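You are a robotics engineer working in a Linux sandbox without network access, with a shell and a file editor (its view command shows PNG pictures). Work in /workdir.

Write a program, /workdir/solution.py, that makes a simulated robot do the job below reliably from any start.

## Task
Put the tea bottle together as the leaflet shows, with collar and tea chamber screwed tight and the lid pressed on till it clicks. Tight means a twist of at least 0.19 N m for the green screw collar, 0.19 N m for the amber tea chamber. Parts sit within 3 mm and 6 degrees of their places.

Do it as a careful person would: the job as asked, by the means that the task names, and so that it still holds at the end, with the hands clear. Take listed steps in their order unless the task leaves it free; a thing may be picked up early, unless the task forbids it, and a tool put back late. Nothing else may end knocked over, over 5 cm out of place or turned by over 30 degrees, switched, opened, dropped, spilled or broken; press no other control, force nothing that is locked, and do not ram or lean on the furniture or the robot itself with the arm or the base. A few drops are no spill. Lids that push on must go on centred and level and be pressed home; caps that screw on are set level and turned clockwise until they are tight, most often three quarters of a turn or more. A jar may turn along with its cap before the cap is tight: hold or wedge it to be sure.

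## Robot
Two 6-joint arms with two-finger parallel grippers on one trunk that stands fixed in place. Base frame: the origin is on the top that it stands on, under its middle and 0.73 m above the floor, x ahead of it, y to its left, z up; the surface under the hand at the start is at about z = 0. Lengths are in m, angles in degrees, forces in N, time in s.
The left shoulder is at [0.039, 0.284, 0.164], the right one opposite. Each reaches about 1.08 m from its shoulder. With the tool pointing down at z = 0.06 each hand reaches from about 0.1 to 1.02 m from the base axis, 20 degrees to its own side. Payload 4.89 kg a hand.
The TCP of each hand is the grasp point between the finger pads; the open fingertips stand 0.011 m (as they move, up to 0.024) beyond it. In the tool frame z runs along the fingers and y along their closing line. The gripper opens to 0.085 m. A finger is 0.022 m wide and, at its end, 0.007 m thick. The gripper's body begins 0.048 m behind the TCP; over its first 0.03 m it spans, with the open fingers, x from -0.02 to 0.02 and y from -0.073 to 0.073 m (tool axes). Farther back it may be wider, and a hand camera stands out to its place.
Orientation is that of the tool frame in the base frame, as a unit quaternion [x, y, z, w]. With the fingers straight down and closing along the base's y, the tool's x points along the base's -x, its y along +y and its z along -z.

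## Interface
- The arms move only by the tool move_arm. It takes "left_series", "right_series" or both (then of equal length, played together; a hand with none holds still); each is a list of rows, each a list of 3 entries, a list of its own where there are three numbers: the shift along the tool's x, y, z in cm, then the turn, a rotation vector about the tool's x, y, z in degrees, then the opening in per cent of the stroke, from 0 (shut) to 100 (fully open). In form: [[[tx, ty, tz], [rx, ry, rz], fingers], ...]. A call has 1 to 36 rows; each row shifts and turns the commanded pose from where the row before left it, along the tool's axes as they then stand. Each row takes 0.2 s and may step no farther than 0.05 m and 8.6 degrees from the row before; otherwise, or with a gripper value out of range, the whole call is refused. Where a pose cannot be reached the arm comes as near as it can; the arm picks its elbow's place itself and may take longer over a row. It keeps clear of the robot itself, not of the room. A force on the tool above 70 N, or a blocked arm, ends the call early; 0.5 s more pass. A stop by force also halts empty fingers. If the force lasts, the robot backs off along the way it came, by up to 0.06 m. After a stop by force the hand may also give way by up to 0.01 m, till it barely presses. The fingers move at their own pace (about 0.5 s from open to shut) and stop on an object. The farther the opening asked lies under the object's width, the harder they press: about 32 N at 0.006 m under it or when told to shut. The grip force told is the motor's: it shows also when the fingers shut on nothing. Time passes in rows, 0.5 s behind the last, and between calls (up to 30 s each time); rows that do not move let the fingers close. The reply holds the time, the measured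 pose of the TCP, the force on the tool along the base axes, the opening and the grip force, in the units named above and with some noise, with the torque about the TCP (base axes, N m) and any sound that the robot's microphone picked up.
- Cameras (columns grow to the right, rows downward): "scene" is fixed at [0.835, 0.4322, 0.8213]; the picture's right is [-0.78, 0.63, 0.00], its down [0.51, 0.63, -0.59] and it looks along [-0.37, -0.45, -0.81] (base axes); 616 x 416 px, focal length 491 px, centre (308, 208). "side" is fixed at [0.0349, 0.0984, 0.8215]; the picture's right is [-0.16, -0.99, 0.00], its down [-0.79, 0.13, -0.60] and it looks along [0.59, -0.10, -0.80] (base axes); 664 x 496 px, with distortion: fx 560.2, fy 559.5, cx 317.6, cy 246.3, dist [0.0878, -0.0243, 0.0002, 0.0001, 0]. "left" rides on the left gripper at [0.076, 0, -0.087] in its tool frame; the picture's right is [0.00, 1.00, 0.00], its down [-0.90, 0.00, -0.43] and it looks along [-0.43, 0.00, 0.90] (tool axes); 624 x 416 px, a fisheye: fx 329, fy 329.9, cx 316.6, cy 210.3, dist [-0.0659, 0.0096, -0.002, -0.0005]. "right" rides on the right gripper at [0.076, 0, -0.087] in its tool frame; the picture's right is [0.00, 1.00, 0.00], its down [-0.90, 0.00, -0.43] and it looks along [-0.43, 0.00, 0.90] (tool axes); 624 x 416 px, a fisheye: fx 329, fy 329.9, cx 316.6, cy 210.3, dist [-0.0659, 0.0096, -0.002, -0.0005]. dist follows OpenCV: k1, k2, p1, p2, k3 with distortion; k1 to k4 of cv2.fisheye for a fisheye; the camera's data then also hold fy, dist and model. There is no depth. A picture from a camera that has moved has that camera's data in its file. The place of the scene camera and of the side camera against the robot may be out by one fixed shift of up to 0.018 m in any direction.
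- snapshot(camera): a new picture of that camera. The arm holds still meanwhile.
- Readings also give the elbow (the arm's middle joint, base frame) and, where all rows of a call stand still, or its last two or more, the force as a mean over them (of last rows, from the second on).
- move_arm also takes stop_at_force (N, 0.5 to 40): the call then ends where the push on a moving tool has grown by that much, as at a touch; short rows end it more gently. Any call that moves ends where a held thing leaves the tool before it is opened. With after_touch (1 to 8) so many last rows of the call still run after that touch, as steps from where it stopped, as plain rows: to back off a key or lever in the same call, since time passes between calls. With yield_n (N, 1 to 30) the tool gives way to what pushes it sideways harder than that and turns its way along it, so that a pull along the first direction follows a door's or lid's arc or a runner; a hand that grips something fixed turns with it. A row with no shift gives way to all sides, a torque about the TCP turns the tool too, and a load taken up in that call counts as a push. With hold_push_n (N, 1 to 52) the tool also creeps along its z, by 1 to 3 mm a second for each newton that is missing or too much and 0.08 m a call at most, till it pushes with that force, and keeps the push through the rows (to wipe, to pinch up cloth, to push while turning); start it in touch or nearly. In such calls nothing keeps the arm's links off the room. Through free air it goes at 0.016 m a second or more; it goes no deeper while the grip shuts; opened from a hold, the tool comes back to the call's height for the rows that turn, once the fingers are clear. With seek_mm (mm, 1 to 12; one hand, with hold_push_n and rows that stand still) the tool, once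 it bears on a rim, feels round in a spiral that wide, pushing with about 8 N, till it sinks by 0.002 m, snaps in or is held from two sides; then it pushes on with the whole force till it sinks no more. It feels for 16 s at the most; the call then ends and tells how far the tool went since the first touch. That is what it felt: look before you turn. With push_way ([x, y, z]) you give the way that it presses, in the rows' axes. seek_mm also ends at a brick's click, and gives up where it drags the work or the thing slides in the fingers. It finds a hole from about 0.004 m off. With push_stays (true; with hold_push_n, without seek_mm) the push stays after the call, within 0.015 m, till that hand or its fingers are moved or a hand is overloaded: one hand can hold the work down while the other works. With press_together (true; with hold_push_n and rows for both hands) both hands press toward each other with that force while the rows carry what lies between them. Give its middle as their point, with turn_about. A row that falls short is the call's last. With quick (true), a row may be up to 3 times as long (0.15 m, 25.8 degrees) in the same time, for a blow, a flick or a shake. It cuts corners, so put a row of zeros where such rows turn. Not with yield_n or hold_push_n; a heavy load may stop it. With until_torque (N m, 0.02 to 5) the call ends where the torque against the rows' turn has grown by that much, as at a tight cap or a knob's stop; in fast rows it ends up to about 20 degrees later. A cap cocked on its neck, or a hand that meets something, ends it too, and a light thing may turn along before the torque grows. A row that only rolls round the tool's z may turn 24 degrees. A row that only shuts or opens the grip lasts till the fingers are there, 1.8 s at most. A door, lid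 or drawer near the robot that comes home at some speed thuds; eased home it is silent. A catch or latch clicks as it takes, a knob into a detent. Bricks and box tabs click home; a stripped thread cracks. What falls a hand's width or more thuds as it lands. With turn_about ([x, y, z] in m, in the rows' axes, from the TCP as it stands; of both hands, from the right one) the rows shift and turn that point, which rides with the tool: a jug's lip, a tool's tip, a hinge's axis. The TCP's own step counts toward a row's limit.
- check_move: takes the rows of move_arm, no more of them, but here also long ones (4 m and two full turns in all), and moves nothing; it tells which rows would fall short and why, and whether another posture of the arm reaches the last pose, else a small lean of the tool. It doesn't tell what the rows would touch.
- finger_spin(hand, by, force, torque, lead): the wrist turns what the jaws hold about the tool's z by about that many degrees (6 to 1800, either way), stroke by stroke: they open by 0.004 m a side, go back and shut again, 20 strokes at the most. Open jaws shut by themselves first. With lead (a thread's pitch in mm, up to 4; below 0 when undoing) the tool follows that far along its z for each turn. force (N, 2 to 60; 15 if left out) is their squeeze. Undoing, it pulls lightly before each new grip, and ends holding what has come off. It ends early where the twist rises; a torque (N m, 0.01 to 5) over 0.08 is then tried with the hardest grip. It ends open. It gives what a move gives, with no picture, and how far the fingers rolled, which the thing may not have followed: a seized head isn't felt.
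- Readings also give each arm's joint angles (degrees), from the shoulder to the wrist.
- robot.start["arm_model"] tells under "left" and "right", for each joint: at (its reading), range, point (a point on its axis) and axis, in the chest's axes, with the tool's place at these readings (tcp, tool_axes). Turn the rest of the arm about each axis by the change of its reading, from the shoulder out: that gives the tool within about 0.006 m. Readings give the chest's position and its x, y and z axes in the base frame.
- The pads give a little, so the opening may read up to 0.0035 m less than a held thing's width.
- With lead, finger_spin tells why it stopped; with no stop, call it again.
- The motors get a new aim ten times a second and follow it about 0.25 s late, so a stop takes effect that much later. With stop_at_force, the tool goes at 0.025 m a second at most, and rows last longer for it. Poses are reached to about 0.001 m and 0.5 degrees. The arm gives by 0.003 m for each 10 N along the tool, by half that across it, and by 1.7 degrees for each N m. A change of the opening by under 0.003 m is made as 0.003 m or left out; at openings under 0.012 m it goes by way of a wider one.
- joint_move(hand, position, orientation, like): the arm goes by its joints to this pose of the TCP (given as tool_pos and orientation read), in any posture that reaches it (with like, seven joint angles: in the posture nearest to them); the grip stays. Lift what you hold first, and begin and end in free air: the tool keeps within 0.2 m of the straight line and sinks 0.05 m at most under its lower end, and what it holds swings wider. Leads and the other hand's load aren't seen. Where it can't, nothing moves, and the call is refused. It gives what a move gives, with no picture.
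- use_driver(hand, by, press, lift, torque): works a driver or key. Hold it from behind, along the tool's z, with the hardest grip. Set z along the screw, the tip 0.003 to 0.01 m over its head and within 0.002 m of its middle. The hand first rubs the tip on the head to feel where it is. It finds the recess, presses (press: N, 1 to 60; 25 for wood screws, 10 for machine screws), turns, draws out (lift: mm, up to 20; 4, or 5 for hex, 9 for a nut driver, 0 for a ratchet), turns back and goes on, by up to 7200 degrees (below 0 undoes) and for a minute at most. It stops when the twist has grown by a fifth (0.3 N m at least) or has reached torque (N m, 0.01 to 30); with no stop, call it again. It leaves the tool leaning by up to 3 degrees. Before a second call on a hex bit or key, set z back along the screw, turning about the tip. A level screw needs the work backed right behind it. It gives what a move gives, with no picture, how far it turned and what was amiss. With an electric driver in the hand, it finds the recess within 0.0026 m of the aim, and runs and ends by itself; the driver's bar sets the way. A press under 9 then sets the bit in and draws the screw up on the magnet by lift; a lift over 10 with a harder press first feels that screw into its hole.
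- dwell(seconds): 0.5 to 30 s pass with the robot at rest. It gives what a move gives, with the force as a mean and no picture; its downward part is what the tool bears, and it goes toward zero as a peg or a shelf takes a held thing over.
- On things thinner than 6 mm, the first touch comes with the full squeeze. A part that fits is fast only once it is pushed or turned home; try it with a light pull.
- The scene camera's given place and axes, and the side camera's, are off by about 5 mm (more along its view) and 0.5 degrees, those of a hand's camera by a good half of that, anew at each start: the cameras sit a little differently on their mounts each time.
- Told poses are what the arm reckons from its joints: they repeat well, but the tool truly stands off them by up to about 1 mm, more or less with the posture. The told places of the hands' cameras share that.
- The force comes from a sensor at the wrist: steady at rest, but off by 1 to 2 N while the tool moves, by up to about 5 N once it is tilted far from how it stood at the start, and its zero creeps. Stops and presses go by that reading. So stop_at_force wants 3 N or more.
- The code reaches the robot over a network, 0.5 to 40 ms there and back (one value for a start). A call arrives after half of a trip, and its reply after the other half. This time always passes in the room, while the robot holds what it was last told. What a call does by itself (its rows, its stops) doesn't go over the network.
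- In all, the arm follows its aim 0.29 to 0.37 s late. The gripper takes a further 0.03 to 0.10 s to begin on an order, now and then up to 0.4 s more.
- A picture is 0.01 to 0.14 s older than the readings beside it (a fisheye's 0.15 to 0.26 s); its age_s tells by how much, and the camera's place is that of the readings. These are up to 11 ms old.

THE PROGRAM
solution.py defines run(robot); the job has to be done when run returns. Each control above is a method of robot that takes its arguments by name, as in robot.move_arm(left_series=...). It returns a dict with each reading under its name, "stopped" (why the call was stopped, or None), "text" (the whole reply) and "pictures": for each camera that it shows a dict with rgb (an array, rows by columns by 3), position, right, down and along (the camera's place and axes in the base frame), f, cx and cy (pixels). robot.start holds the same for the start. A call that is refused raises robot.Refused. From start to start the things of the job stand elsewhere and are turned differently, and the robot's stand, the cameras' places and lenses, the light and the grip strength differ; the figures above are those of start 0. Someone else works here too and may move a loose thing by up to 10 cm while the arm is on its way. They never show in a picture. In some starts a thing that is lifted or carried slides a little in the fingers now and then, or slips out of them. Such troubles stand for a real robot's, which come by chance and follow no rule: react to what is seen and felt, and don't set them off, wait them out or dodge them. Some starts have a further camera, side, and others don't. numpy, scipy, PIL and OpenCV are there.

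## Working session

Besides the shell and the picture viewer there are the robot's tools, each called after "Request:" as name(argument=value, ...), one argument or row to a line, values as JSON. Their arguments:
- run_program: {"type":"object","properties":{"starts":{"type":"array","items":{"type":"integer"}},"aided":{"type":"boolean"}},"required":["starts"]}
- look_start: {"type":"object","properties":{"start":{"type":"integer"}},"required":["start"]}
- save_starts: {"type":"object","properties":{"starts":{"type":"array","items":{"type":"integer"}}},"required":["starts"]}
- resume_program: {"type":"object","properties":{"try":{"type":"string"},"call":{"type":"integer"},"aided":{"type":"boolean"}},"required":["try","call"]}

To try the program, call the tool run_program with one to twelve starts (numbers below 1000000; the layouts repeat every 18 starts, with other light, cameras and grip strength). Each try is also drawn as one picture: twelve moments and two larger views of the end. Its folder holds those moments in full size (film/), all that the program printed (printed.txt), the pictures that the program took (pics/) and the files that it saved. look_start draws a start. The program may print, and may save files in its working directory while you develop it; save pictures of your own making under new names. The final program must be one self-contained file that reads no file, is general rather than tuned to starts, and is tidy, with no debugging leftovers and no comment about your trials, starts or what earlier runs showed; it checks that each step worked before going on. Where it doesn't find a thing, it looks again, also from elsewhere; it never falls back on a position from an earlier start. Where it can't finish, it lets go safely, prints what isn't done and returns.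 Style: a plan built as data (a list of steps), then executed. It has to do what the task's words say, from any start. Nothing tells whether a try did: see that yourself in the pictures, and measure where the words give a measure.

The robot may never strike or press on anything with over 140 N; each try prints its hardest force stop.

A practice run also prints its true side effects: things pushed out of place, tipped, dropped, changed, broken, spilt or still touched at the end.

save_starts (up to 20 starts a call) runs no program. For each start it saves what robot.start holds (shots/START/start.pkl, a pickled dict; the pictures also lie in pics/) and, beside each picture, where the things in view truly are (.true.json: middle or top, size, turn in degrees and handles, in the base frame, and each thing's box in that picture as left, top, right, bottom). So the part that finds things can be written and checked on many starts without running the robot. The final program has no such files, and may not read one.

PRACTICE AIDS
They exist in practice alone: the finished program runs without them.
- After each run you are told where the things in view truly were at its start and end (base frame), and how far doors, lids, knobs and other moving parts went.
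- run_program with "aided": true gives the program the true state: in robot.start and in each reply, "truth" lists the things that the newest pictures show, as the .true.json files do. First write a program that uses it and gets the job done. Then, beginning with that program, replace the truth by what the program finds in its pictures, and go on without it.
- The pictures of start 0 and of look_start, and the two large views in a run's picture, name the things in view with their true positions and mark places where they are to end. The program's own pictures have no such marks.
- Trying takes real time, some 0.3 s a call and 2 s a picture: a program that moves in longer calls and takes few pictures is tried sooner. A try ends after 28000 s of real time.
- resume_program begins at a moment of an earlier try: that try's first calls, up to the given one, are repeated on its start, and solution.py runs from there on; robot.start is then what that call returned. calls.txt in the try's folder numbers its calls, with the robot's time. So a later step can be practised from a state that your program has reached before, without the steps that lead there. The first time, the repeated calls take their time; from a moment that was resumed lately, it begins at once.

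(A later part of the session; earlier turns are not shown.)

```bash
cd /workdir; ls; wc -l src/*.py; cat src/a_head.py; cat src/b_see.py
```

```text
__pycache__
b.sh
dev
e.sh
lg.sh
pics
rs.py
runs
shots
sm.sh
solution.py
src
src_ctx5
start0
summ.py
v
    38 src/a_head.py
   358 src/b_see.py
   282 src/b_see_old.py
   157 src/c_hand.py
   852 src/d_job.py
   110 src/x1.py
    38 src/x10.py
    29 src/x2.py
    34 src/x3.py
    32 src/x4.py
    38 src/x5.py
    49 src/x6.py
    23 src/x7.py
    23 src/x8.py
    30 src/x9.py
   120 src/z_hook.py
  2213 total
from contextlib import suppress
from dataclasses import dataclass, field, replace
from functools import cache
from itertools import product

import cv2
import numpy as np
from scipy.spatial import ConvexHull
from scipy.spatial.transform import Rotation

STROKE = 0.085
UP = np.array([0.0, 0.0, 1.0])
LEVEL, ANYWAY = np.eye(3)[:2], np.eye(3)
REACHES = np.array([12, 8, 5, 3, 2, 1.5, 1.5])      # pixels searched for an edge in the rounds of a fit


class Trouble(Exception):
    """A step went wrong in a way that another attempt may put right."""


def wrap(degrees):
    return (degrees + 180.0) % 360.0 - 180.0


def unit(degrees):
    return np.array([np.cos(np.radians(degrees)), np.sin(np.radians(degrees))])


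def tool_axes(heading, pitch=0.0, bank=0.0):
    """Fingers down and the camera standing out toward a heading; pitch swings the camera up, bank the +y finger."""
    x = np.append(unit(heading), 0.0)
    swing = Rotation.from_euler("YX", [pitch, -bank], degrees=True).as_matrix()
    return np.column_stack([x, np.cross(-UP, x), -UP]) @ swing


def tip_length(opening):
    """How far the fingertips stand beyond the TCP at an opening."""
    return np.sqrt(0.0571 ** 2 - (opening / 2 - 0.005) ** 2) - 0.0321


# ---------------------------------------------------------------- the parts

@dataclass(frozen=True, eq=False)
class Part:
    """A solid of revolution. Sizes are in mm, heights from the part's own foot."""
    name: str
    tubes: tuple            # (inner radius, outer radius, from, to) of its opaque walls
    edges: tuple            # (radius, height) of the circles that show in a picture
    seat: float = 0.0       # height of its foot in the finished bottle
    colour: tuple = ()      # least and most redness, blueness and brightness against the surroundings
    lying: float = 90.0     # tilt at which it comes to rest on its side
    glass: tuple = ()       # its clear walls

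    @property
    def height(self):
        return max(tube[3] for tube in self.tubes + self.glass) / 1000

    @property
    def radius(self):
        return max(tube[1] for tube in self.tubes) / 1000

    def depth(self, axis):
        """How far it reaches below its middle when its top points along an axis."""
        rims = np.array([(outer, z) for _, outer, *ends in self.tubes for z in ends]) / 1000
        return np.max(rims[:, 0] * np.hypot(*axis[:2]) - (rims[:, 1] - self.height / 2) * axis[2])


BODY = Part("body", ((0, 27.8, 0, 10.5),), ((27.8, 0), (27.8, 10.5), (24.5, 104.5), (20.9, 125), (16.6, 125)),
            colour=((-0.45, -0.15, -0.8), (-0.05, 0.05, -0.15)), glass=((22, 24.5, 10.5, 104.5), (16.6, 20.9, 112, 125)))
SLEEVE = Part("sleeve", ((25.4, 28, 0, 55.3),), ((28, 0), (25.4, 0), (28, 55.3), (25.4, 55.3)),
              10, ((-1.6, -0.12, -0.9), (-0.6, 0.2, 0.6)))
BASKET = Part("basket", ((0, 13, 0, 4), (15, 16.8, 6, 51), (15, 20.4, 51, 52), (15.4, 16.6, 52, 63.2)),
              ((13, 0), (16.8, 7), (16.8, 47.5), (20.4, 52), (15.4, 63.2)), 75, ((-0.25, -0.08, -0.9), (0.03, 0.17, -0.1)), 85)
RING = Part("ring", ((17.5, 20.9, 0, 3.4),), (), 127, ((0.12, -0.8, -1.3), (0.65, 0.05, 0.5)))
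COLLAR = Part("collar", ((22, 25.5, 0, 28), (19.8, 20.9, 28, 42)),
              ((25.5, 0), (22, 0), (25.5, 28), (22.1, 30.1), (20.9, 42), (19.8, 42)),
              113, ((-0.55, -0.22, -1.3), (-0.1, 0.05, -0.33)))
DISC = Part("disc", ((0, 17.5, 1.5, 2), (17.5, 18.7, 1.8, 2), (0, 5.4, 2, 26.5), (0, 5.8, 26.5, 29.8)), ((18.7, 2), (5.8, 29.4)),
            141, ((-0.2, -0.05, -0.6), (0.0, 0.14, -0.12)), 114)
CHAMBER = Part("chamber", ((23, 26, 0, 51.6), (20.4, 22.6, 51.6, 59.8)),
               ((26, 0), (23, 0), (26, 51.6), (22.6, 51.6), (22.6, 59.8), (20.4, 59.8)),
               141, ((0.08, -0.55, -0.6), (0.33, -0.18, 0.15)))
LID = Part("lid", ((24.5, 26.9, 0, 13.5), (0, 25, 13.5, 15.9)),
           ((26.9, 0), (24.5, 0), (24.5, 13.3), (26.9, 13.5), (25, 15.9), (21.1, 15.9)),
           193, ((-0.6, -0.17, -1.1), (-0.15, 0.07, -0.4)))
KNOB = Part("knob", ((0, 5.8, 0, 3),), ((6.0, 2.9), (6.1, 2.2)), 167.4)     # the top of the disc's stem
PARTS = (BODY, SLEEVE, BASKET, RING, COLLAR, DISC, CHAMBER, LID)


def assembly(parts):
    """The body with some parts in their seats, as one solid."""
    return Part("bottle",
                tuple((inner, outer, low + part.seat, high + part.seat)
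                      for part in parts for inner, outer, low, high in part.tubes),
                tuple((radius, height + part.seat) for part in parts for radius, height in part.edges),
                glass=BODY.glass)


@dataclass
class Pose:
    """Where a part's middle is and which way its top points, and how well a picture bears that out."""
    middle: np.ndarray
    axis: np.ndarray = field(default_factory=UP.copy)
    score: float = 0.0

    @property
    def xy(self):
        return self.middle[:2]

    @property
    def tilt(self):
        return np.degrees(np.arccos(np.clip(self.axis[2], -1, 1)))

    @property
    def lean(self):
        """The heading toward which its top leans."""
        return np.degrees(np.arctan2(self.axis[1], self.axis[0]))

    def frame(self):
        side = np.cross(self.axis, [1.0, 0, 0] if abs(self.axis[0]) < 0.8 else [0, 1.0, 0])
        side /= np.linalg.norm(side)
        return np.column_stack([side, np.cross(self.axis, side), self.axis])


def leaning(tilt, heading):
    return np.append(np.sin(np.radians(tilt)) * unit(heading), np.cos(np.radians(tilt)))


def standing(part, xy, foot):
    return Pose(np.append(xy, foot + part.height / 2))


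def hidden_by(part, pose, points, eye):
    """Which points have one of a part's walls between them and the eye."""
    frame, foot = pose.frame(), pose.middle - pose.axis * part.height / 2
    points = (points - foot) @ frame * 1000
    rays = (eye - foot) @ frame * 1000 - points
    rays /= np.linalg.norm(rays, axis=1, keepdims=True)
    hidden = np.zeros(len(points), bool)
    rise = np.where(abs(rays[:, 2]) < 1e-6, 1e-6, rays[:, 2])
    nearest = -(points[:, :2] * rays[:, :2]).sum(1) / np.maximum((rays[:, :2] ** 2).sum(1), 1e-9)
    for inner, outer, low, high in part.tubes:
        ends = (np.array([[low + 0.1], [high - 0.1]]) - points[:, 2]) / rise
        enter, leave = np.maximum(ends.min(0), 0.0), ends.max(0)
        radii = [np.hypot(*(points[:, :2] + rays[:, :2] * t[:, None]).T)
                 for t in (enter, leave, np.clip(nearest, enter, leave))]
        hidden |= (leave > enter) & (radii[2] < outer - 0.1) & (np.maximum(radii[0], radii[1]) > inner + 0.1)
    return hidden


def outline(part, pose, eye, spacing=3.0):
    """Points and tangents (base frame) along the edges of a part that can be seen from the eye."""
    frame = pose.frame()
    foot = pose.middle - pose.axis * part.height / 2
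    near = frame.T @ (eye - foot) * 1000
    points, tangents = [], []

    def circle(radius, height):
        angle = np.linspace(0, 2 * np.pi, int(2 * np.pi * radius / spacing), endpoint=False)
        cos, sin = np.cos(angle), np.sin(angle)
        return np.column_stack([radius * cos, radius * sin, 0 * cos + height]), np.column_stack([-sin, cos, 0 * cos])

    if part is RING:
        inner, outer, _, thickness = part.tubes[0]
        core, along = circle((inner + outer) / 2, thickness / 2)
        across = np.cross(along, near - core)
        across *= thickness / 2 / np.linalg.norm(across, axis=1, keepdims=True)
        return foot + np.vstack([core + across, core - across]) @ frame.T / 1000, np.vstack([along, along]) @ frame.T
    for radius, height in part.edges:
        spots, along = circle(radius, height)
        points.append(spots)
        tangents.append(along)
    away = np.hypot(*near[:2])
    for _, radius, low, high in part.tubes + part.glass:
        if away > radius and high - low > 5:
            heights = np.arange(low + spacing / 2, high, spacing)
            for angle in np.arctan2(near[1], near[0]) + np.array([1, -1]) * np.arccos(radius / away):
                points.append([[radius * np.cos(angle), radius * np.sin(angle), z] for z in heights])
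                tangents.append(np.tile(UP, (len(heights), 1)))
    points, tangents = foot + np.vstack(points) @ frame.T / 1000, np.vstack(tangents) @ frame.T
    seen = ~hidden_by(part, pose, points, eye)
    return points[seen], tangents[seen]


# ---------------------------------------------------------------- seeing

class View:
    """A picture from a hand camera, with the hand's state at that moment."""

    def __init__(self, picture, tool_pos, tool_rot, width, mount):
        self.picture, self.tool_pos, self.tool_rot, self.width = picture, tool_pos, tool_rot, width
        self.image = np.sqrt(cv2.GaussianBlur(picture["rgb"].astype(np.float32), (0, 0), 0.6) / 255 + 0.02)
        self.screens = []           # (part, pose) of what stands in the way
        self.open = np.ones(self.image.shape[:2], np.float32)       # 0 where edges are known to be another part's
        self.remount(mount)
        across, down = (cv2.Sobel(self.image, cv2.CV_32F, *order, scale=1 / 8) for order in ((1, 0), (0, 1)))
        xx, yy, xy = (across ** 2).sum(2), (down ** 2).sum(2), (across * down).sum(2)
        slope = np.sqrt(xx + yy) + 1e-6
        self.grain = np.dstack([xx - yy, 2 * xy]) / (slope * (slope + 0.03))[..., None]

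    def remount(self, mount):
        """Correct the camera's told place by a shift and a turn in its own axes."""
        axes = np.column_stack([self.picture[name] for name in ("right", "down", "along")])
        self.eye = np.array(self.picture["position"]) + axes @ mount[:3]
        self.axes = axes @ Rotation.from_rotvec(mount[3:]).as_matrix()

    def project(self, points):
        picture = self.picture
        x, y, z = ((points - self.eye) @ self.axes).T
        radial = np.maximum(np.hypot(x, y), 1e-9)
        angle = np.minimum(np.arctan2(radial, z), 1.4)
        scale = angle * np.polyval([*picture["dist"][::-1], 1.0], angle ** 2) / radial
        return np.column_stack([picture["f"] * scale * x + picture["cx"], picture["fy"] * scale * y + picture["cy"]])

    def frames(self, points):
        """Which points lie within the picture."""
        pixels = self.project(points)
        rows, columns = self.image.shape[:2]
        inside = (pixels > 3).all(1) & (pixels < [columns - 4, rows - 4]).all(1)
        return inside & (np.hypot(*(pixels - [self.picture["cx"], self.picture["cy"]]).T) < 0.95 * self.picture["f"])

    def shows(self, points):
        """Which points lie within the picture and not behind the gripper."""
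        shown = self.frames(points)
        eye = (self.eye - self.tool_pos) @ self.tool_rot
        rays = (points - self.tool_pos) @ self.tool_rot - eye
        tip, half = tip_length(self.width), self.width / 2
        for face in (0.012, 0.0, -0.012):
            reach = (face - eye[0]) / np.minimum(rays[:, 0], -1e-6)
            _, y, z = (eye + rays * reach[:, None]).T
            outer = np.minimum(half + 0.011 + 0.6 * np.maximum(tip - 0.015 - z, 0), 0.078)
            inner = half - 0.0012 - np.maximum(tip - 0.04 - z, 0)
            shown &= ~((reach < 1) & (z < tip + 0.0015) & (((abs(y) > inner) & (abs(y) < outer)) | (z < -0.045)))
        return shown

    def trace(self, part, pose, spacing=3.0):
        """The part's visible edges: points, their pixels, the pixels' normals, and the share not hidden."""
        points, tangents = outline(part, pose, self.eye, spacing)
        shown = self.shows(points)
        for screen in self.screens:
            shown &= ~hidden_by(*screen, points, self.eye)
        points, tangents = points[shown], tangents[shown]
        pixels = self.project(points)
        along = self.project(points + 0.0005 * tangents) - pixels
        normals = along[:, ::-1] * [1, -1] / np.maximum(np.linalg.norm(along, axis=1, keepdims=True), 1e-9)
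        return points, pixels, normals, shown.mean()

    def blank(self, part, pose):
        """Pass over the edges within a part's outline from now on."""
        hull = cv2.convexHull(self.project(outline(part, pose, self.eye)[0]).round().astype(np.int32))
        cv2.fillConvexPoly(self.open, hull, 0.0)
        cv2.polylines(self.open, [hull], True, 0.0, 4)
        self.grain *= self.open[..., None]

    def sample(self, pixels):
        return cv2.remap(self.image, np.float32(pixels), None, cv2.INTER_CUBIC, borderMode=cv2.BORDER_REPLICATE)

    def nearest_edges(self, pixels, normals, reach):
        """For each pixel, how far along its normal the picture's edge lies, and how strong that is (0 to 1)."""
        offsets = np.arange(-reach - 1.0, reach + 1.01, 0.5)
        colours = self.sample(pixels[:, None] + normals[:, None] * offsets[:, None])
        slope = np.linalg.norm(colours[:, 2:] - colours[:, :-2], axis=2)
        before, here, after = slope[:, :-2], slope[:, 1:-1], slope[:, 2:]
        offsets = offsets[2:-2]
        merit = ((here >= before) & (here > after)) * here / (here + 0.03) * np.exp(-0.5 * (offsets / reach) ** 2)
        best = np.arange(len(pixels)), merit.argmax(1)
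        before, here, after = before[best], here[best], after[best]
        between = 0.25 * (after - before) / np.maximum(2 * here - before - after, 1e-6)
        gaps = offsets[best[1]] + np.clip(between, -0.25, 0.25)
        unclaimed = cv2.remap(self.open, np.float32(pixels + normals * gaps[:, None])[None], None, cv2.INTER_NEAREST)[0]
        return gaps, unclaimed * (merit[best] > 0) * here / (here + 0.03)

    def misfit(self, part, pose, reach, motions):
        """Rows along a part's edges: how far the picture's edge lies off, its strength, and what each motion does."""
        points, pixels, normals, _ = self.trace(part, pose, 2.0)
        if len(points) < 20:
            return np.zeros((0, 2 + len(motions(points))))
        slopes = [((self.project(points + 1e-4 * motion) - pixels) * normals).sum(1) / 1e-4 for motion in motions(points)]
        return np.column_stack([*self.nearest_edges(pixels, normals, reach), *slopes])

    def pixels_per_metre(self, place):
        return self.picture["f"] / np.linalg.norm(place - self.eye)

    def support(self, grain, pixels, normals):
        """How well the picture's edges run along the model's, for each row of pixels."""
        found = cv2.remap(grain, np.asarray(pixels, np.float32), None, cv2.INTER_LINEAR)
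        wanted = np.column_stack([normals[:, 0] ** 2 - normals[:, 1] ** 2, 2 * normals[:, 0] * normals[:, 1]])
        return found.reshape(len(found), -1) @ np.float32(wanted).ravel() / len(normals)

    def tint(self, pixels):
        """The median redness, blueness and brightness at some pixels."""
        red, green, blue = np.median(2 * np.log(np.maximum(self.sample(pixels[None])[0], 0.1)), 0)
        return np.array([red - green, blue - green, green])

    def likeness(self, part, pose):
        """How well the colour just inside a part's outline suits it, from 0 to 1."""
        pixels = self.trace(part, pose)[1]
        if not part.colour or len(pixels) < 12:
            return 1.0
        hull = cv2.convexHull(pixels.astype(np.float32))[:, 0]
        inward = pixels.mean(0) - hull
        inward *= 0.0017 * self.pixels_per_metre(pose.middle) / np.linalg.norm(inward, axis=1, keepdims=True)
        colour = self.tint(hull + inward) - self.tint(hull - 3 * inward) * [0, 0, 1]
        excess = (colour - np.clip(colour, *part.colour)) / ([0.08, 0.08, 0.15] if pose.tilt < 25 else [0.15, 0.2, 1.0])
        likeness = np.exp(-excess @ excess)
        facing = pose.axis @ (self.eye - pose.middle) / np.linalg.norm(self.eye - pose.middle)
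        if part is LID and abs(facing) > 0.7:       # its top is steel, its inside green
            steel = self.tint(hull + 8 * inward)[0] > colour[0] + 0.08
            likeness *= 1.0 if steel == (facing > 0) else 0.7
        return likeness

    def rating(self, part, pose):
        """How sure it is, by its edges, that a part shows at a pose."""
        _, pixels, normals, share = self.trace(part, pose, 2.5)
        if len(pixels) < 15:
            return 0.0
        gaps, strength = self.nearest_edges(pixels, normals, 1.5)
        closeness = np.mean(strength * np.exp(-0.5 * (gaps / 0.7) ** 2))
        return (self.support(self.grain, pixels[None], normals)[0] + closeness) / 2 * share ** 0.25


def candidates(views, part, rests, centre, reach, count):
    """The poses with the best edge support in all views on a grid round a centre; rests are (height of middle, axis)."""
    scale = max(view.pixels_per_metre(np.append(centre, rests[0][0])) for view in views)
    step = np.clip((2.4 if len(views) > 1 else 1.6) / scale, 0.0015, 0.003)
    cell = 20 * step
    fine = np.arange(-9.5, 10) * step
    shifts = np.stack(np.meshgrid(fine, fine), -1).reshape(-1, 2).astype(np.float32)
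    grains = [cv2.GaussianBlur(view.grain, (0, 0), 0.5 * step * scale) for view in views]
    coarse = cell * np.arange(-round(reach / cell), round(reach / cell) + 1)
    cells = centre + np.stack(np.meshgrid(coarse, coarse), -1).reshape(-1, 2)
    found = []
    for xy, (height, axis) in product(cells[np.linalg.norm(cells - centre, axis=1) < reach + cell / 2], rests):
        middle, supports = np.append(xy, height), []
        for view, grain in zip(views, grains):
            if not view.frames(middle[None])[0] or np.linalg.norm(middle - view.eye) > 0.6:
                continue
            points, pixels, normals, share = view.trace(part, Pose(middle, axis), 6.0)
            if share >= 0.4:
                slopes = np.float32([(view.project(points + 0.001 * way) - pixels).ravel() / 0.001 for way in LEVEL])
                shifted = (np.float32(pixels).ravel() + shifts @ slopes).reshape(len(shifts), -1, 2)
                supports.append(view.support(grain, shifted, normals) * share ** 0.5)
        if len(supports) >= min(2, len(views)):
            support = np.sum(supports, 0) / (len(supports) + 0.5)
            found.append(Pose(middle + np.append(shifts[support.argmax()], 0), axis, support.max()))
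    return sorted(found, key=lambda pose: -pose.score)[:count]


def robust_step(rows, reach, stiffness, offset=0.0):
    """The amounts of the motions that close the gaps best, with stray edges counting little."""
    gaps, strength, slopes = rows[:, 0], rows[:, 1], rows[:, 2:]
    step = np.zeros(slopes.shape[1])
    for _ in range(4):
        weighted = slopes.T * strength ** 2 / (1 + ((gaps - slopes @ step) / (0.3 * reach)) ** 2)
        step = np.linalg.solve(weighted @ slopes + np.eye(len(step)) * stiffness, weighted @ gaps - stiffness * offset)
    return step


def match(views, part, pose, shifts=LEVEL, turns=(), widest=5, coloured=False):
    """Move a pose along some directions and about some axes till its edges meet those in the views, and rate it."""
    pose = Pose(pose.middle.copy(), pose.axis.copy())
    shifts, turns = np.reshape(shifts, (-1, 3)), np.reshape(turns, (-1, 3)) / part.radius

    def motions(points):
        return [*shifts, *(np.cross(turn, points - pose.middle) for turn in turns)]

    for reach in REACHES[REACHES <= widest]:
        step = robust_step(np.vstack([view.misfit(part, pose, reach, motions) for view in views]), reach, 1e4)
        pose.middle += step[:len(shifts)] @ shifts
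        pose.axis = Rotation.from_rotvec(step[len(shifts):] @ turns).apply(pose.axis)
    pose.score = np.mean([view.rating(part, pose) * (view.likeness(part, pose) if coloured else 1.0) for view in views])
    return pose


def best(poses):
    return max(poses, key=lambda pose: pose.score, default=Pose(np.zeros(3)))


def calibrate(sightings, poses, mount):
    """The camera's error on its mount, from standing parts seen from several sides; poses are put right too."""
    parts = list(poses)
    stiffness = np.array([0.003 ** -2] * 3 + [0.006 ** -2] * 3 + [1e3] * 2 * len(parts))
    for reach in (5, 5, 4, 4, 3, 3, 2, 2, 2, 1.5, 1.5, 1.5):
        rows = []
        for view, part in sightings:
            view.remount(mount)
            rows.append(view.misfit(part, poses[part], reach, lambda points: [
                *-view.axes.T, *(np.cross(points - view.eye, axis) for axis in view.axes.T),
                *(way * (other is part) for other in parts for way in LEVEL)]))
        step = robust_step(np.vstack(rows), reach, stiffness, np.append(mount, np.zeros(2 * len(parts))))
        mount = mount + step[:6]
        for part, shift in zip(parts, step[6:].reshape(-1, 2)):
            poses[part].middle[:2] += shift
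    for view, _ in sightings:
        view.remount(mount)
    return mount
```

```bash
cd /workdir; cat src/c_hand.py; cat src/z_hook.py; cat b.sh
```

```text
# ---------------------------------------------------------------- moving

@cache
def hand_points(opening):
    """Points over the fingers, their links, the gripper's body, its camera and the wrist, in the tool's frame."""
    tip, half = tip_length(opening), opening / 2
    boxes = (((-0.011, 0.011), (half, half + 0.008), (tip - 0.02, tip)),
             ((-0.014, 0.014), (half, half + 0.022), (-0.02, tip - 0.028)),
             ((-0.02, 0.02), (0.0, 0.073), (-0.078, -0.02)),
             ((-0.06, 0.098), (0.0, 0.035), (-0.125, -0.077)),
             ((-0.04, 0.04), (0.0, 0.04), (-0.28, -0.125)))
    grids = [np.meshgrid(*(np.linspace(low, high, 2 + int((high - low) / 0.014)) for low, high in box)) for box in boxes]
    points = np.vstack([np.stack(grid, -1).reshape(-1, 3) for grid in grids])
    return np.vstack([points, points * [1, -1, 1]])


class Hand:
    """One arm with its gripper and camera."""

    def __init__(self, robot, side):
        self.robot, self.side = robot, side
        self.sign = 1 if side == "left" else -1
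        model = robot.start["arm_model"][side]
        self.base = np.array(model["point"][0][:2]) + robot.start["chest position"][:2]
        self.wrist_offset = abs(np.subtract(model["tcp"], model["point"][0]) @ model["axis"][1])
        self.roll_sign = np.sign(model["axis"][-1][2])
        self.opening = STROKE
        self.mount = np.zeros(6)
        self.read(robot.start)

    def read(self, reply):
        def get(name):
            return reply[f"{self.side}_{name}"]

        self.pos = np.array(get("tool_pos"))
        self.rot = Rotation.from_quat(get("orientation")).as_matrix()
        self.force, self.twist = np.array(get("contact_force")), get("torque")[2]
        self.width, self.squeeze = get("grip_width"), get("grasp_force")
        self.stopped, self.text = reply["stopped"], reply["text"]
        self.dropped = "left the tool" in (self.stopped or "")
        rough = self.neutral(self.pos) + self.roll_sign * get("joint angles")[-1]
        self.heading = rough + wrap(np.degrees(np.arctan2(self.rot[1, 1], self.rot[0, 1])) + 90.0 - rough)
        self.pitch = np.degrees(np.arctan2(self.rot[2, 0], -self.rot[2, 2]))
        self.bank = np.degrees(np.arcsin(self.rot[2, 1]))

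    def neutral(self, place):
        """The heading that has the wrist's roll in the middle of its range at a place."""
        dx, dy = place[:2] - self.base
        aside = np.arcsin(min(1.0, self.wrist_offset / np.hypot(dx, dy)))
        return 180.0 + np.degrees(np.arctan2(dy, dx) + self.sign * aside)

    def wrist_height(self, place, heading, pitch):
        """How high the wrist's first joint is; it sinks as the fingers point away from the arm."""
        fingers = tool_axes(heading, pitch)[:, 2]
        outward = -fingers[:2] @ unit(self.neutral(place))
        return place[2] - 0.242 * fingers[2] - 0.1 * outward / np.hypot(outward, fingers[2])

    def row(self, shift=(0, 0, 0), turn=(0, 0, 0)):
        return [[100.0 * v for v in shift], [float(v) for v in turn], float(100.0 * self.opening / STROKE)]

    def play(self, rows, **options):
        for first in range(0, len(rows), 36):
            self.read(self.robot.move_arm(**{f"{self.side}_series": rows[first:first + 36]}, **options))
            if self.dropped:
                raise Trouble("a part slipped out of the fingers")
            if self.stopped:
                break

    def rows_through(self, stations):
        """One row to each station in turn; a station is a place and the tool's angles."""
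        rows, pos, rot = [], self.pos, self.rot
        for place, *angles in stations:
            following = tool_axes(*angles)
            rows.append(self.row(rot.T @ (place - pos), Rotation.from_matrix(rot.T @ following).as_rotvec(degrees=True)))
            pos, rot = place, following
        return rows

    def move(self, place, heading=None, pitch=None, bank=0.0, pace=0.04):
        """A straight, eased move."""
        begin = np.array([*self.pos, self.heading, self.pitch, self.bank])
        end = np.array([*place, self.heading if heading is None else heading, self.pitch if pitch is None else pitch, bank])
        count = max(np.linalg.norm((end - begin)[:3]) / pace, np.linalg.norm((end - begin)[3:]) / 7.5)
        weights = [0.4] + [1.0] * int(np.ceil(count)) + [0.4] if count > 1 else [1.0]
        stations = begin + np.outer(np.cumsum(weights) / sum(weights), end - begin)
        self.play(self.rows_through([(station[:3], *station[3:]) for station in stations]))
        if self.stopped:
            raise Trouble(f"the {self.side} hand was stopped on its way")

    def shift(self, step, pace=0.04):
        self.move(self.pos + step, pace=pace)

    def rise(self, height, pace=0.04):
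        self.move([*self.pos[:2], height], pace=pace)

    def feel(self, step, force):
        """Go slowly by a step, stopping at a touch; tells whether it touched."""
        count = max(1, int(np.ceil(np.linalg.norm(step) / 0.005)))
        self.play([self.row(self.rot.T @ step / count)] * count, stop_at_force=force)
        return bool(self.stopped)

    def sink(self, height, force):
        return self.feel(UP * (height - self.pos[2]), force)

    def settle(self, xy, tolerance=0.0003):
        """Bring the TCP exactly over a place. The joints stick on tiny moves, so each try takes a run-up."""
        for _ in range(6):
            miss = np.append(xy - self.pos[:2], 0.0)
            if np.linalg.norm(miss) < tolerance:
                return
            run_up = np.append(0.002 * unit(self.neutral(self.pos) + 90), 0.004)
            self.play([self.row(self.rot.T @ run_up), self.row(), self.row(self.rot.T @ (0.7 * miss - run_up))])

    def reaches(self, stations):
        """Whether the hand can go through each (place, heading, pitch) in turn."""
        place, heading, pitch = stations[0]
        begin, end = np.array([*self.pos, self.heading, self.pitch]), np.array([*place, heading, pitch])
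        between = [(station[:3], *station[3:]) for station in np.linspace(begin, end, 5)[1:-1]]
        rows = self.rows_through(between + list(stations))
        return "short" not in self.robot.check_move(**{f"{self.side}_series": rows})["text"]

    def grip(self, opening):
        self.opening = float(np.clip(opening, 0.0, STROKE))
        self.play([self.row()] * 3)

    def holds(self, width):
        return self.squeeze > 5.0 and abs(self.width - width) < 0.003

    def mean_squeeze(self):
        readings = [self.squeeze]
        for _ in range(2):
            self.read(self.robot.dwell(seconds=0.5))
            readings.append(self.squeeze)
        return np.mean(readings)

    def carried(self, pose):
        """A pose in the tool's frame."""
        return Pose((pose.middle - self.pos) @ self.rot, pose.axis @ self.rot)

    def seen_at(self, held):
        """A carried pose in the base frame."""
        return Pose(self.pos + self.rot @ held.middle, self.rot @ held.axis)

    def roll(self, degrees, step=20.0, **options):
        """Turn about the tool's z; more than zero is clockwise from above."""
        count = max(1, int(np.ceil(abs(degrees) / step)))
        self.play([self.row(turn=(0, 0, degrees / count))] * count, **options)

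    def push(self, newtons, rows=8, **options):
        self.play([self.row()] * rows, hold_push_n=newtons, **options)

    def look(self):
        """A picture, taken once the arm has come to rest."""
        self.read(self.robot.dwell(seconds=0.5))
        picture = self.robot.snapshot(camera=self.side)["pictures"][self.side]
        return View(picture, self.pos, self.rot, self.width, self.mount)


# ======== development harness ========
RESUME = None
import pickle as _pk, builtins as _b, traceback as _tb, time as _time
np.set_printoptions(precision=4, suppress=True, linewidth=200)
_log = open('log.txt', 'w')
def log(*a):
    _log.write(' '.join(str(x) for x in a).replace(', ', ',') + '\n'); _log.flush()
def print(*a):
    log('PRINT', *a); _b.print(*a)
ARM0 = {'left': {'at': [23.65, 15.11, 0.0, 73.91, 89.03, 90.0, 23.65], 'range': [[-170.0, 170.0], [-95.0, 112.0], [0.0, 0.0], [2.0, 164.0], [-66.0, 273.0], [-170.0, 170.0], [-175.0, 175.0]], 'point': [[0.06, 0.42, 0.0], [0.0046, 0.2936, 0.0], [0.0046, 0.2936, 0.0], [0.1587, 0.3691, 0.4103], [0.5177, 0.2119, 0.417], [0.4667, 0.0956, 0.417], [0.5584, 0.0554, 0.3171]], 'axis': [[0.0, 0.0, -1.0], [0.4012, 0.916, 0.0], [0.0, 0.0, 0.0], [0.4012, 0.916, 0.0], [-0.4012, -0.916, 0.0], [0.916, -0.4012, 0.0003], [-0.0002, 0.0001, 1.0]], 'tcp': [0.5584, 0.0554, 0.175], 'tool_axes': [[-1.0, 0.0001, -0.0002], [0.0001, 1.0, -0.0001], [0.0002, -0.0001, -1.0]]}, 'right': {'at': [-11.96, -6.85, 0.0, 95.12, 88.33, 90.14, -11.99], 'range': [[-170.0, 170.0], [-95.0, 112.0], [0.0, 0.0], [2.0, 164.0], [-66.0, 273.0], [-170.0, 170.0], [-175.0, 175.0]], 'point': [[0.06, -0.42, 0.0], [0.0886, -0.285, 0.0], [0.0886, -0.285, 0.0], [0.0119, -0.4026, 0.422], [0.3952, -0.4839, 0.4339], [0.4215, -0.3596, 0.4339], [0.5194, -0.3806, 0.334]], 'axis': [[0.0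, 0.0, 1.0], [0.2073, 0.9783, 0.0], [0.0, 0.0, 0.0], [0.2073, 0.9783, 0.0], [-0.2073, -0.9783, 0.0], [-0.9783, 0.2073, -0.0011], [0.0006, -0.0026, -1.0]], 'tcp': [0.5195, -0.381, 0.1919], 'tool_axes': [[-1.0, -0.0005, -0.0006], [-0.0005, 1.0, -0.0026], [0.0006, -0.0026, -1.0]]}}
class Spy:
    def __init__(s, robot):
        s.r = robot; s.start = dict({'arm_model': ARM0}, **robot.start); s.Refused = robot.Refused; s.truth = {}; s.shots = []; s.last = robot.start; s.n = 0; s.tag = ''
        s.note(robot.start)
    def note(s, rep):
        if 'left_tool_pos' in rep: s.last = rep
        for t in rep.get('truth') or []:
            n = t['name'].split()[-1] if 'tray' not in t['name'] else t['name'].split()[0]
            if 'tilt' not in t: continue
            o = s.truth.get(n)
            if o and (np.abs(np.subtract(o['centre'], t['centre'])).max() > (0.0005 if n in ('leaflet', 'grey', 'cream') else 0.0015) or abs(o['tilt'] - t['tilt']) > 1):
                log('     ~', n, t['centre'], 'tilt', t['tilt'], 'yaw', t['yaw']); s.shown = True
                s.truth[n] = t
            elif o: o['now'] = t
            else: s.truth[n] = t
            s.truth[n]['now'] = {k: v for k, v in t.items() if k != 'now'}
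        return rep
    def T(s, n): return s.truth[n]['now']
    def move_arm(s, **k):
        rep = s.r.move_arm(**k); s.n += 1
        h = 'left' if 'left_series' in k else 'right'; rows = k[h + '_series']
        R = Rotation.from_quat(rep[h + '_orientation']).as_matrix()
        extra = ' '.join(l for l in rep['text'].split('\n') if not l.startswith(('left_', 'right_', 'clock', 'chest', 'left joints', 'right joints')))
        extra = extra.replace("the force on the tool changed by as much as was asked; the commanded pose now lies on the row's line, as far along as the tool got", 'TOUCH').replace('; the commanded pose is now the measured one', '').replace('stopped in row ', 'r').replace(' (left hand)', '').replace(' (right hand)', '')
        opts = ' '.join('%s=%s' % (a.replace('stop_at_force', 'saf').replace('hold_push_n', 'push').replace('until_torque', 'ut'), v) for a, v in k.items() if 'series' not in a)
        log('#%d t%.0f %s n%d %s| %.1f %.1f %.1f h%.0f l%.1f F%s T%.2f c%.1f w%.1f g%.1f %s' % (s.n, rep['clock'], h[0].upper(), len(rows), opts, *(1000 * np.array(rep[h + '_tool_pos'])),
            (np.degrees(np.arctan2(R[1, 1], R[0, 1])) + 90) % 360, np.degrees(np.arccos(min(1, -R[2, 2]))), rep[h + '_contact_force'], rep[h + '_torque'][2], rows[-1][2] * .85, 1000 * rep[h + '_grip_width'], rep[h + '_grasp_force'], extra[:300]))
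        return s.note(rep)
    def check_move(s, **k):
        s.n += 1; return s.r.check_move(**k)
    def dwell(s, **k):
        s.n += 1; rep = s.r.dwell(**k)
        if 'heard' in rep['text'] or 'left the' in rep['text']: log('#%d dwell' % s.n, [l for l in rep['text'].split('\n') if 'heard' in l or 'left the' in l])
        return s.note(rep)
    def snapshot(s, camera):
        rep = s.note(s.r.snapshot(camera=camera)); s.n += 1
        pic = dict(rep['pictures'][camera]); pic['cam'] = camera; pic['tag'] = s.tag; pic['n'] = s.n
        pic['truth'] = {n: t['now'] for n, t in s.truth.items()}
        pic['seen'] = [t['name'].split()[-1] for t in rep.get('truth') or []]
        if camera in ('left', 'right'):
            pic['tool'] = (np.array(s.last[camera + '_tool_pos']), Rotation.from_quat(s.last[camera + '_orientation']).as_matrix()); pic['width'] = s.last[camera + '_grip_width']
        pic['png'] = cv2.imencode('.png', pic.pop('rgb'))[1]
        s.shots.append(pic); log('#%d snap %s [%d] %s' % (s.n, camera, len(s.shots) - 1, s.tag))
        return rep
SPY = None
def _err(part, pose):
    t = SPY.truth.get(getattr(part, 'name', '')) if SPY else None
    if pose is None: return 'None'
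    s = '%s tilt %.1f sc %.2f' % (np.round(pose.middle * 1000, 1), pose.tilt, pose.score)
    if t: s += ' ERR %s ttilt %s' % (np.round((pose.middle - t['now']['centre']) * 1000, 1), t['now']['tilt'])
    return s
def _wrap(name, after=None, head=False):
    f = getattr(Job, name, None)
    if f is None: return
    def g(self, *a, **k):
        global JOB
        JOB = self
        label = name + ' ' + ' '.join(getattr(x, 'name', x) for x in a if isinstance(x, (Part, str)))
        if head: log('=====' if head == 1 else '--', label); SPY.tag = label
        r = f(self, *a, **k)
        if after: log('     >', label, after(self, a, r))
        return r
    g.__name__ = name
    setattr(Job, name, g)
if 'Job' in globals():
    _wrap('survey', lambda j, a, r: ''.join('\n       %s %s' % (p.name, _err(p, q)) for p, q in j.poses.items()), 1)
    _wrap('calibrate', lambda j, a, r: '%s body %s' % (np.round(j.hand.mount * 1000, 1), _err(BODY, j.poses[BODY])), 1)
    for _n in ('put', 'screw', 'press', 'ease_down', 'straighten'): _wrap(_n, None, 1)
    for _n in ('approach', 'take', 'lower', 'set_down', 'stand_up', 'let_go', 'coax_ring'): _wrap(_n, None, 2)
    _wrap('line_up', lambda j, a, r: np.round(r * 1000, 1), 2)
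    _wrap('search', lambda j, a, r: _err(a[0], j.poses[a[0]]), 2)
    _wrap('spot', lambda j, a, r: _err(a[1], r))
    _wrap('measure_load', lambda j, a, r: j.load.part.name + ' ' + _err(j.load.part, r))
    _wrap('spot_bottle', lambda j, a, r: '%s %s' % (None if r is None else round(r * 1000, 1), _err(BODY, j.poses[BODY])))
    _wrap('inspect', lambda j, a, r: '%s | %.1f %.1f' % (_err(a[0], j.poses[a[0]]), r[0] * 1000, r[1] * 1000), 2)
    _wrap('knob_offset', lambda j, a, r: '%.1f true %s' % (np.linalg.norm(r) * 1000, SPY.T('disc')['tilt'] if 'disc' in SPY.truth else '?'))
    _wrap('regrip', lambda j, a, r: '%s want %.1f' % (r, a[1] * 1000))
    _wrap('choose', lambda j, a, r: '%s h%.0f p%.0f room %.1f at %s' % (j.hand.side, r.heading, r.pitch, r.room * 1000, np.round(r.place * 1000)))
_states = []
def _state(j):
    return dict(poses={p.name: (q.middle.tolist(), q.axis.tolist()) for p, q in j.poses.items()}, fitted=[p.name for p in j.fitted], mounts=[h.mount.tolist() for h in j.hands], hand=j.hand.side,
                driven=[p.name for p in j.driven], opening=[h.opening for h in j.hands], homes={p.name: q.middle.tolist() for p, q in j.homes.items()}, lost=[p.name for p in j.lost], placed=[p.name for p in j.placed])
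if 'perform' in globals():
    _perform = perform
    def perform(job, step):
        if RESUME and not _states:
            P = {p.name: p for p in PARTS}
            job.poses = {P[n]: Pose(np.array(a), np.array(b)) for n, (a, b) in RESUME['poses'].items()}
            for n in RESUME['fitted'][1:]: job.poses[P[n]] = None; job.fit(P[n])
            for h, m, o in zip(job.hands, RESUME['mounts'], RESUME['opening']): h.mount = np.array(m); h.opening = o
            job.hand = job.hands[RESUME['hand'] == 'right']; job.driven = {P[n] for n in RESUME['driven']}
            job.homes = {P[n]: Pose(np.array(a)) for n, a in RESUME['homes'].items()}; job.lost = {P[n] for n in RESUME['lost']}; job.placed = {P[n] for n in RESUME['placed']}
            SPY.n = RESUME['n']
        _states.append(dict(_state(job), title=step.title, n=SPY.n)); _pk.dump(_states, open('states.pkl', 'wb'))
        return _perform(job, step)
    if RESUME:
        _i = [s.title for s in PLAN].index(RESUME['title']); PLAN = PLAN[_i:_i + RESUME['count']]
_run = run
if len(__import__('os').sched_getaffinity(0)) > 0: cv2.setNumThreads(1)
def run(robot):
    global SPY
    SPY = spy = Spy(robot); t0 = _time.process_time()
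    try: _run(spy)
    except Exception:
        log(_tb.format_exc()); _b.print('EXC', _tb.format_exc()[-300:])
    finally:
        log('cpu %.0f' % (_time.process_time() - t0))
        _pk.dump(spy.shots, open('shots.pkl', 'wb'))
#!/bin/bash
cd /workdir/src; cat "$@" z_hook.py > ../solution.py; python3 -m py_compile ../solution.py
```

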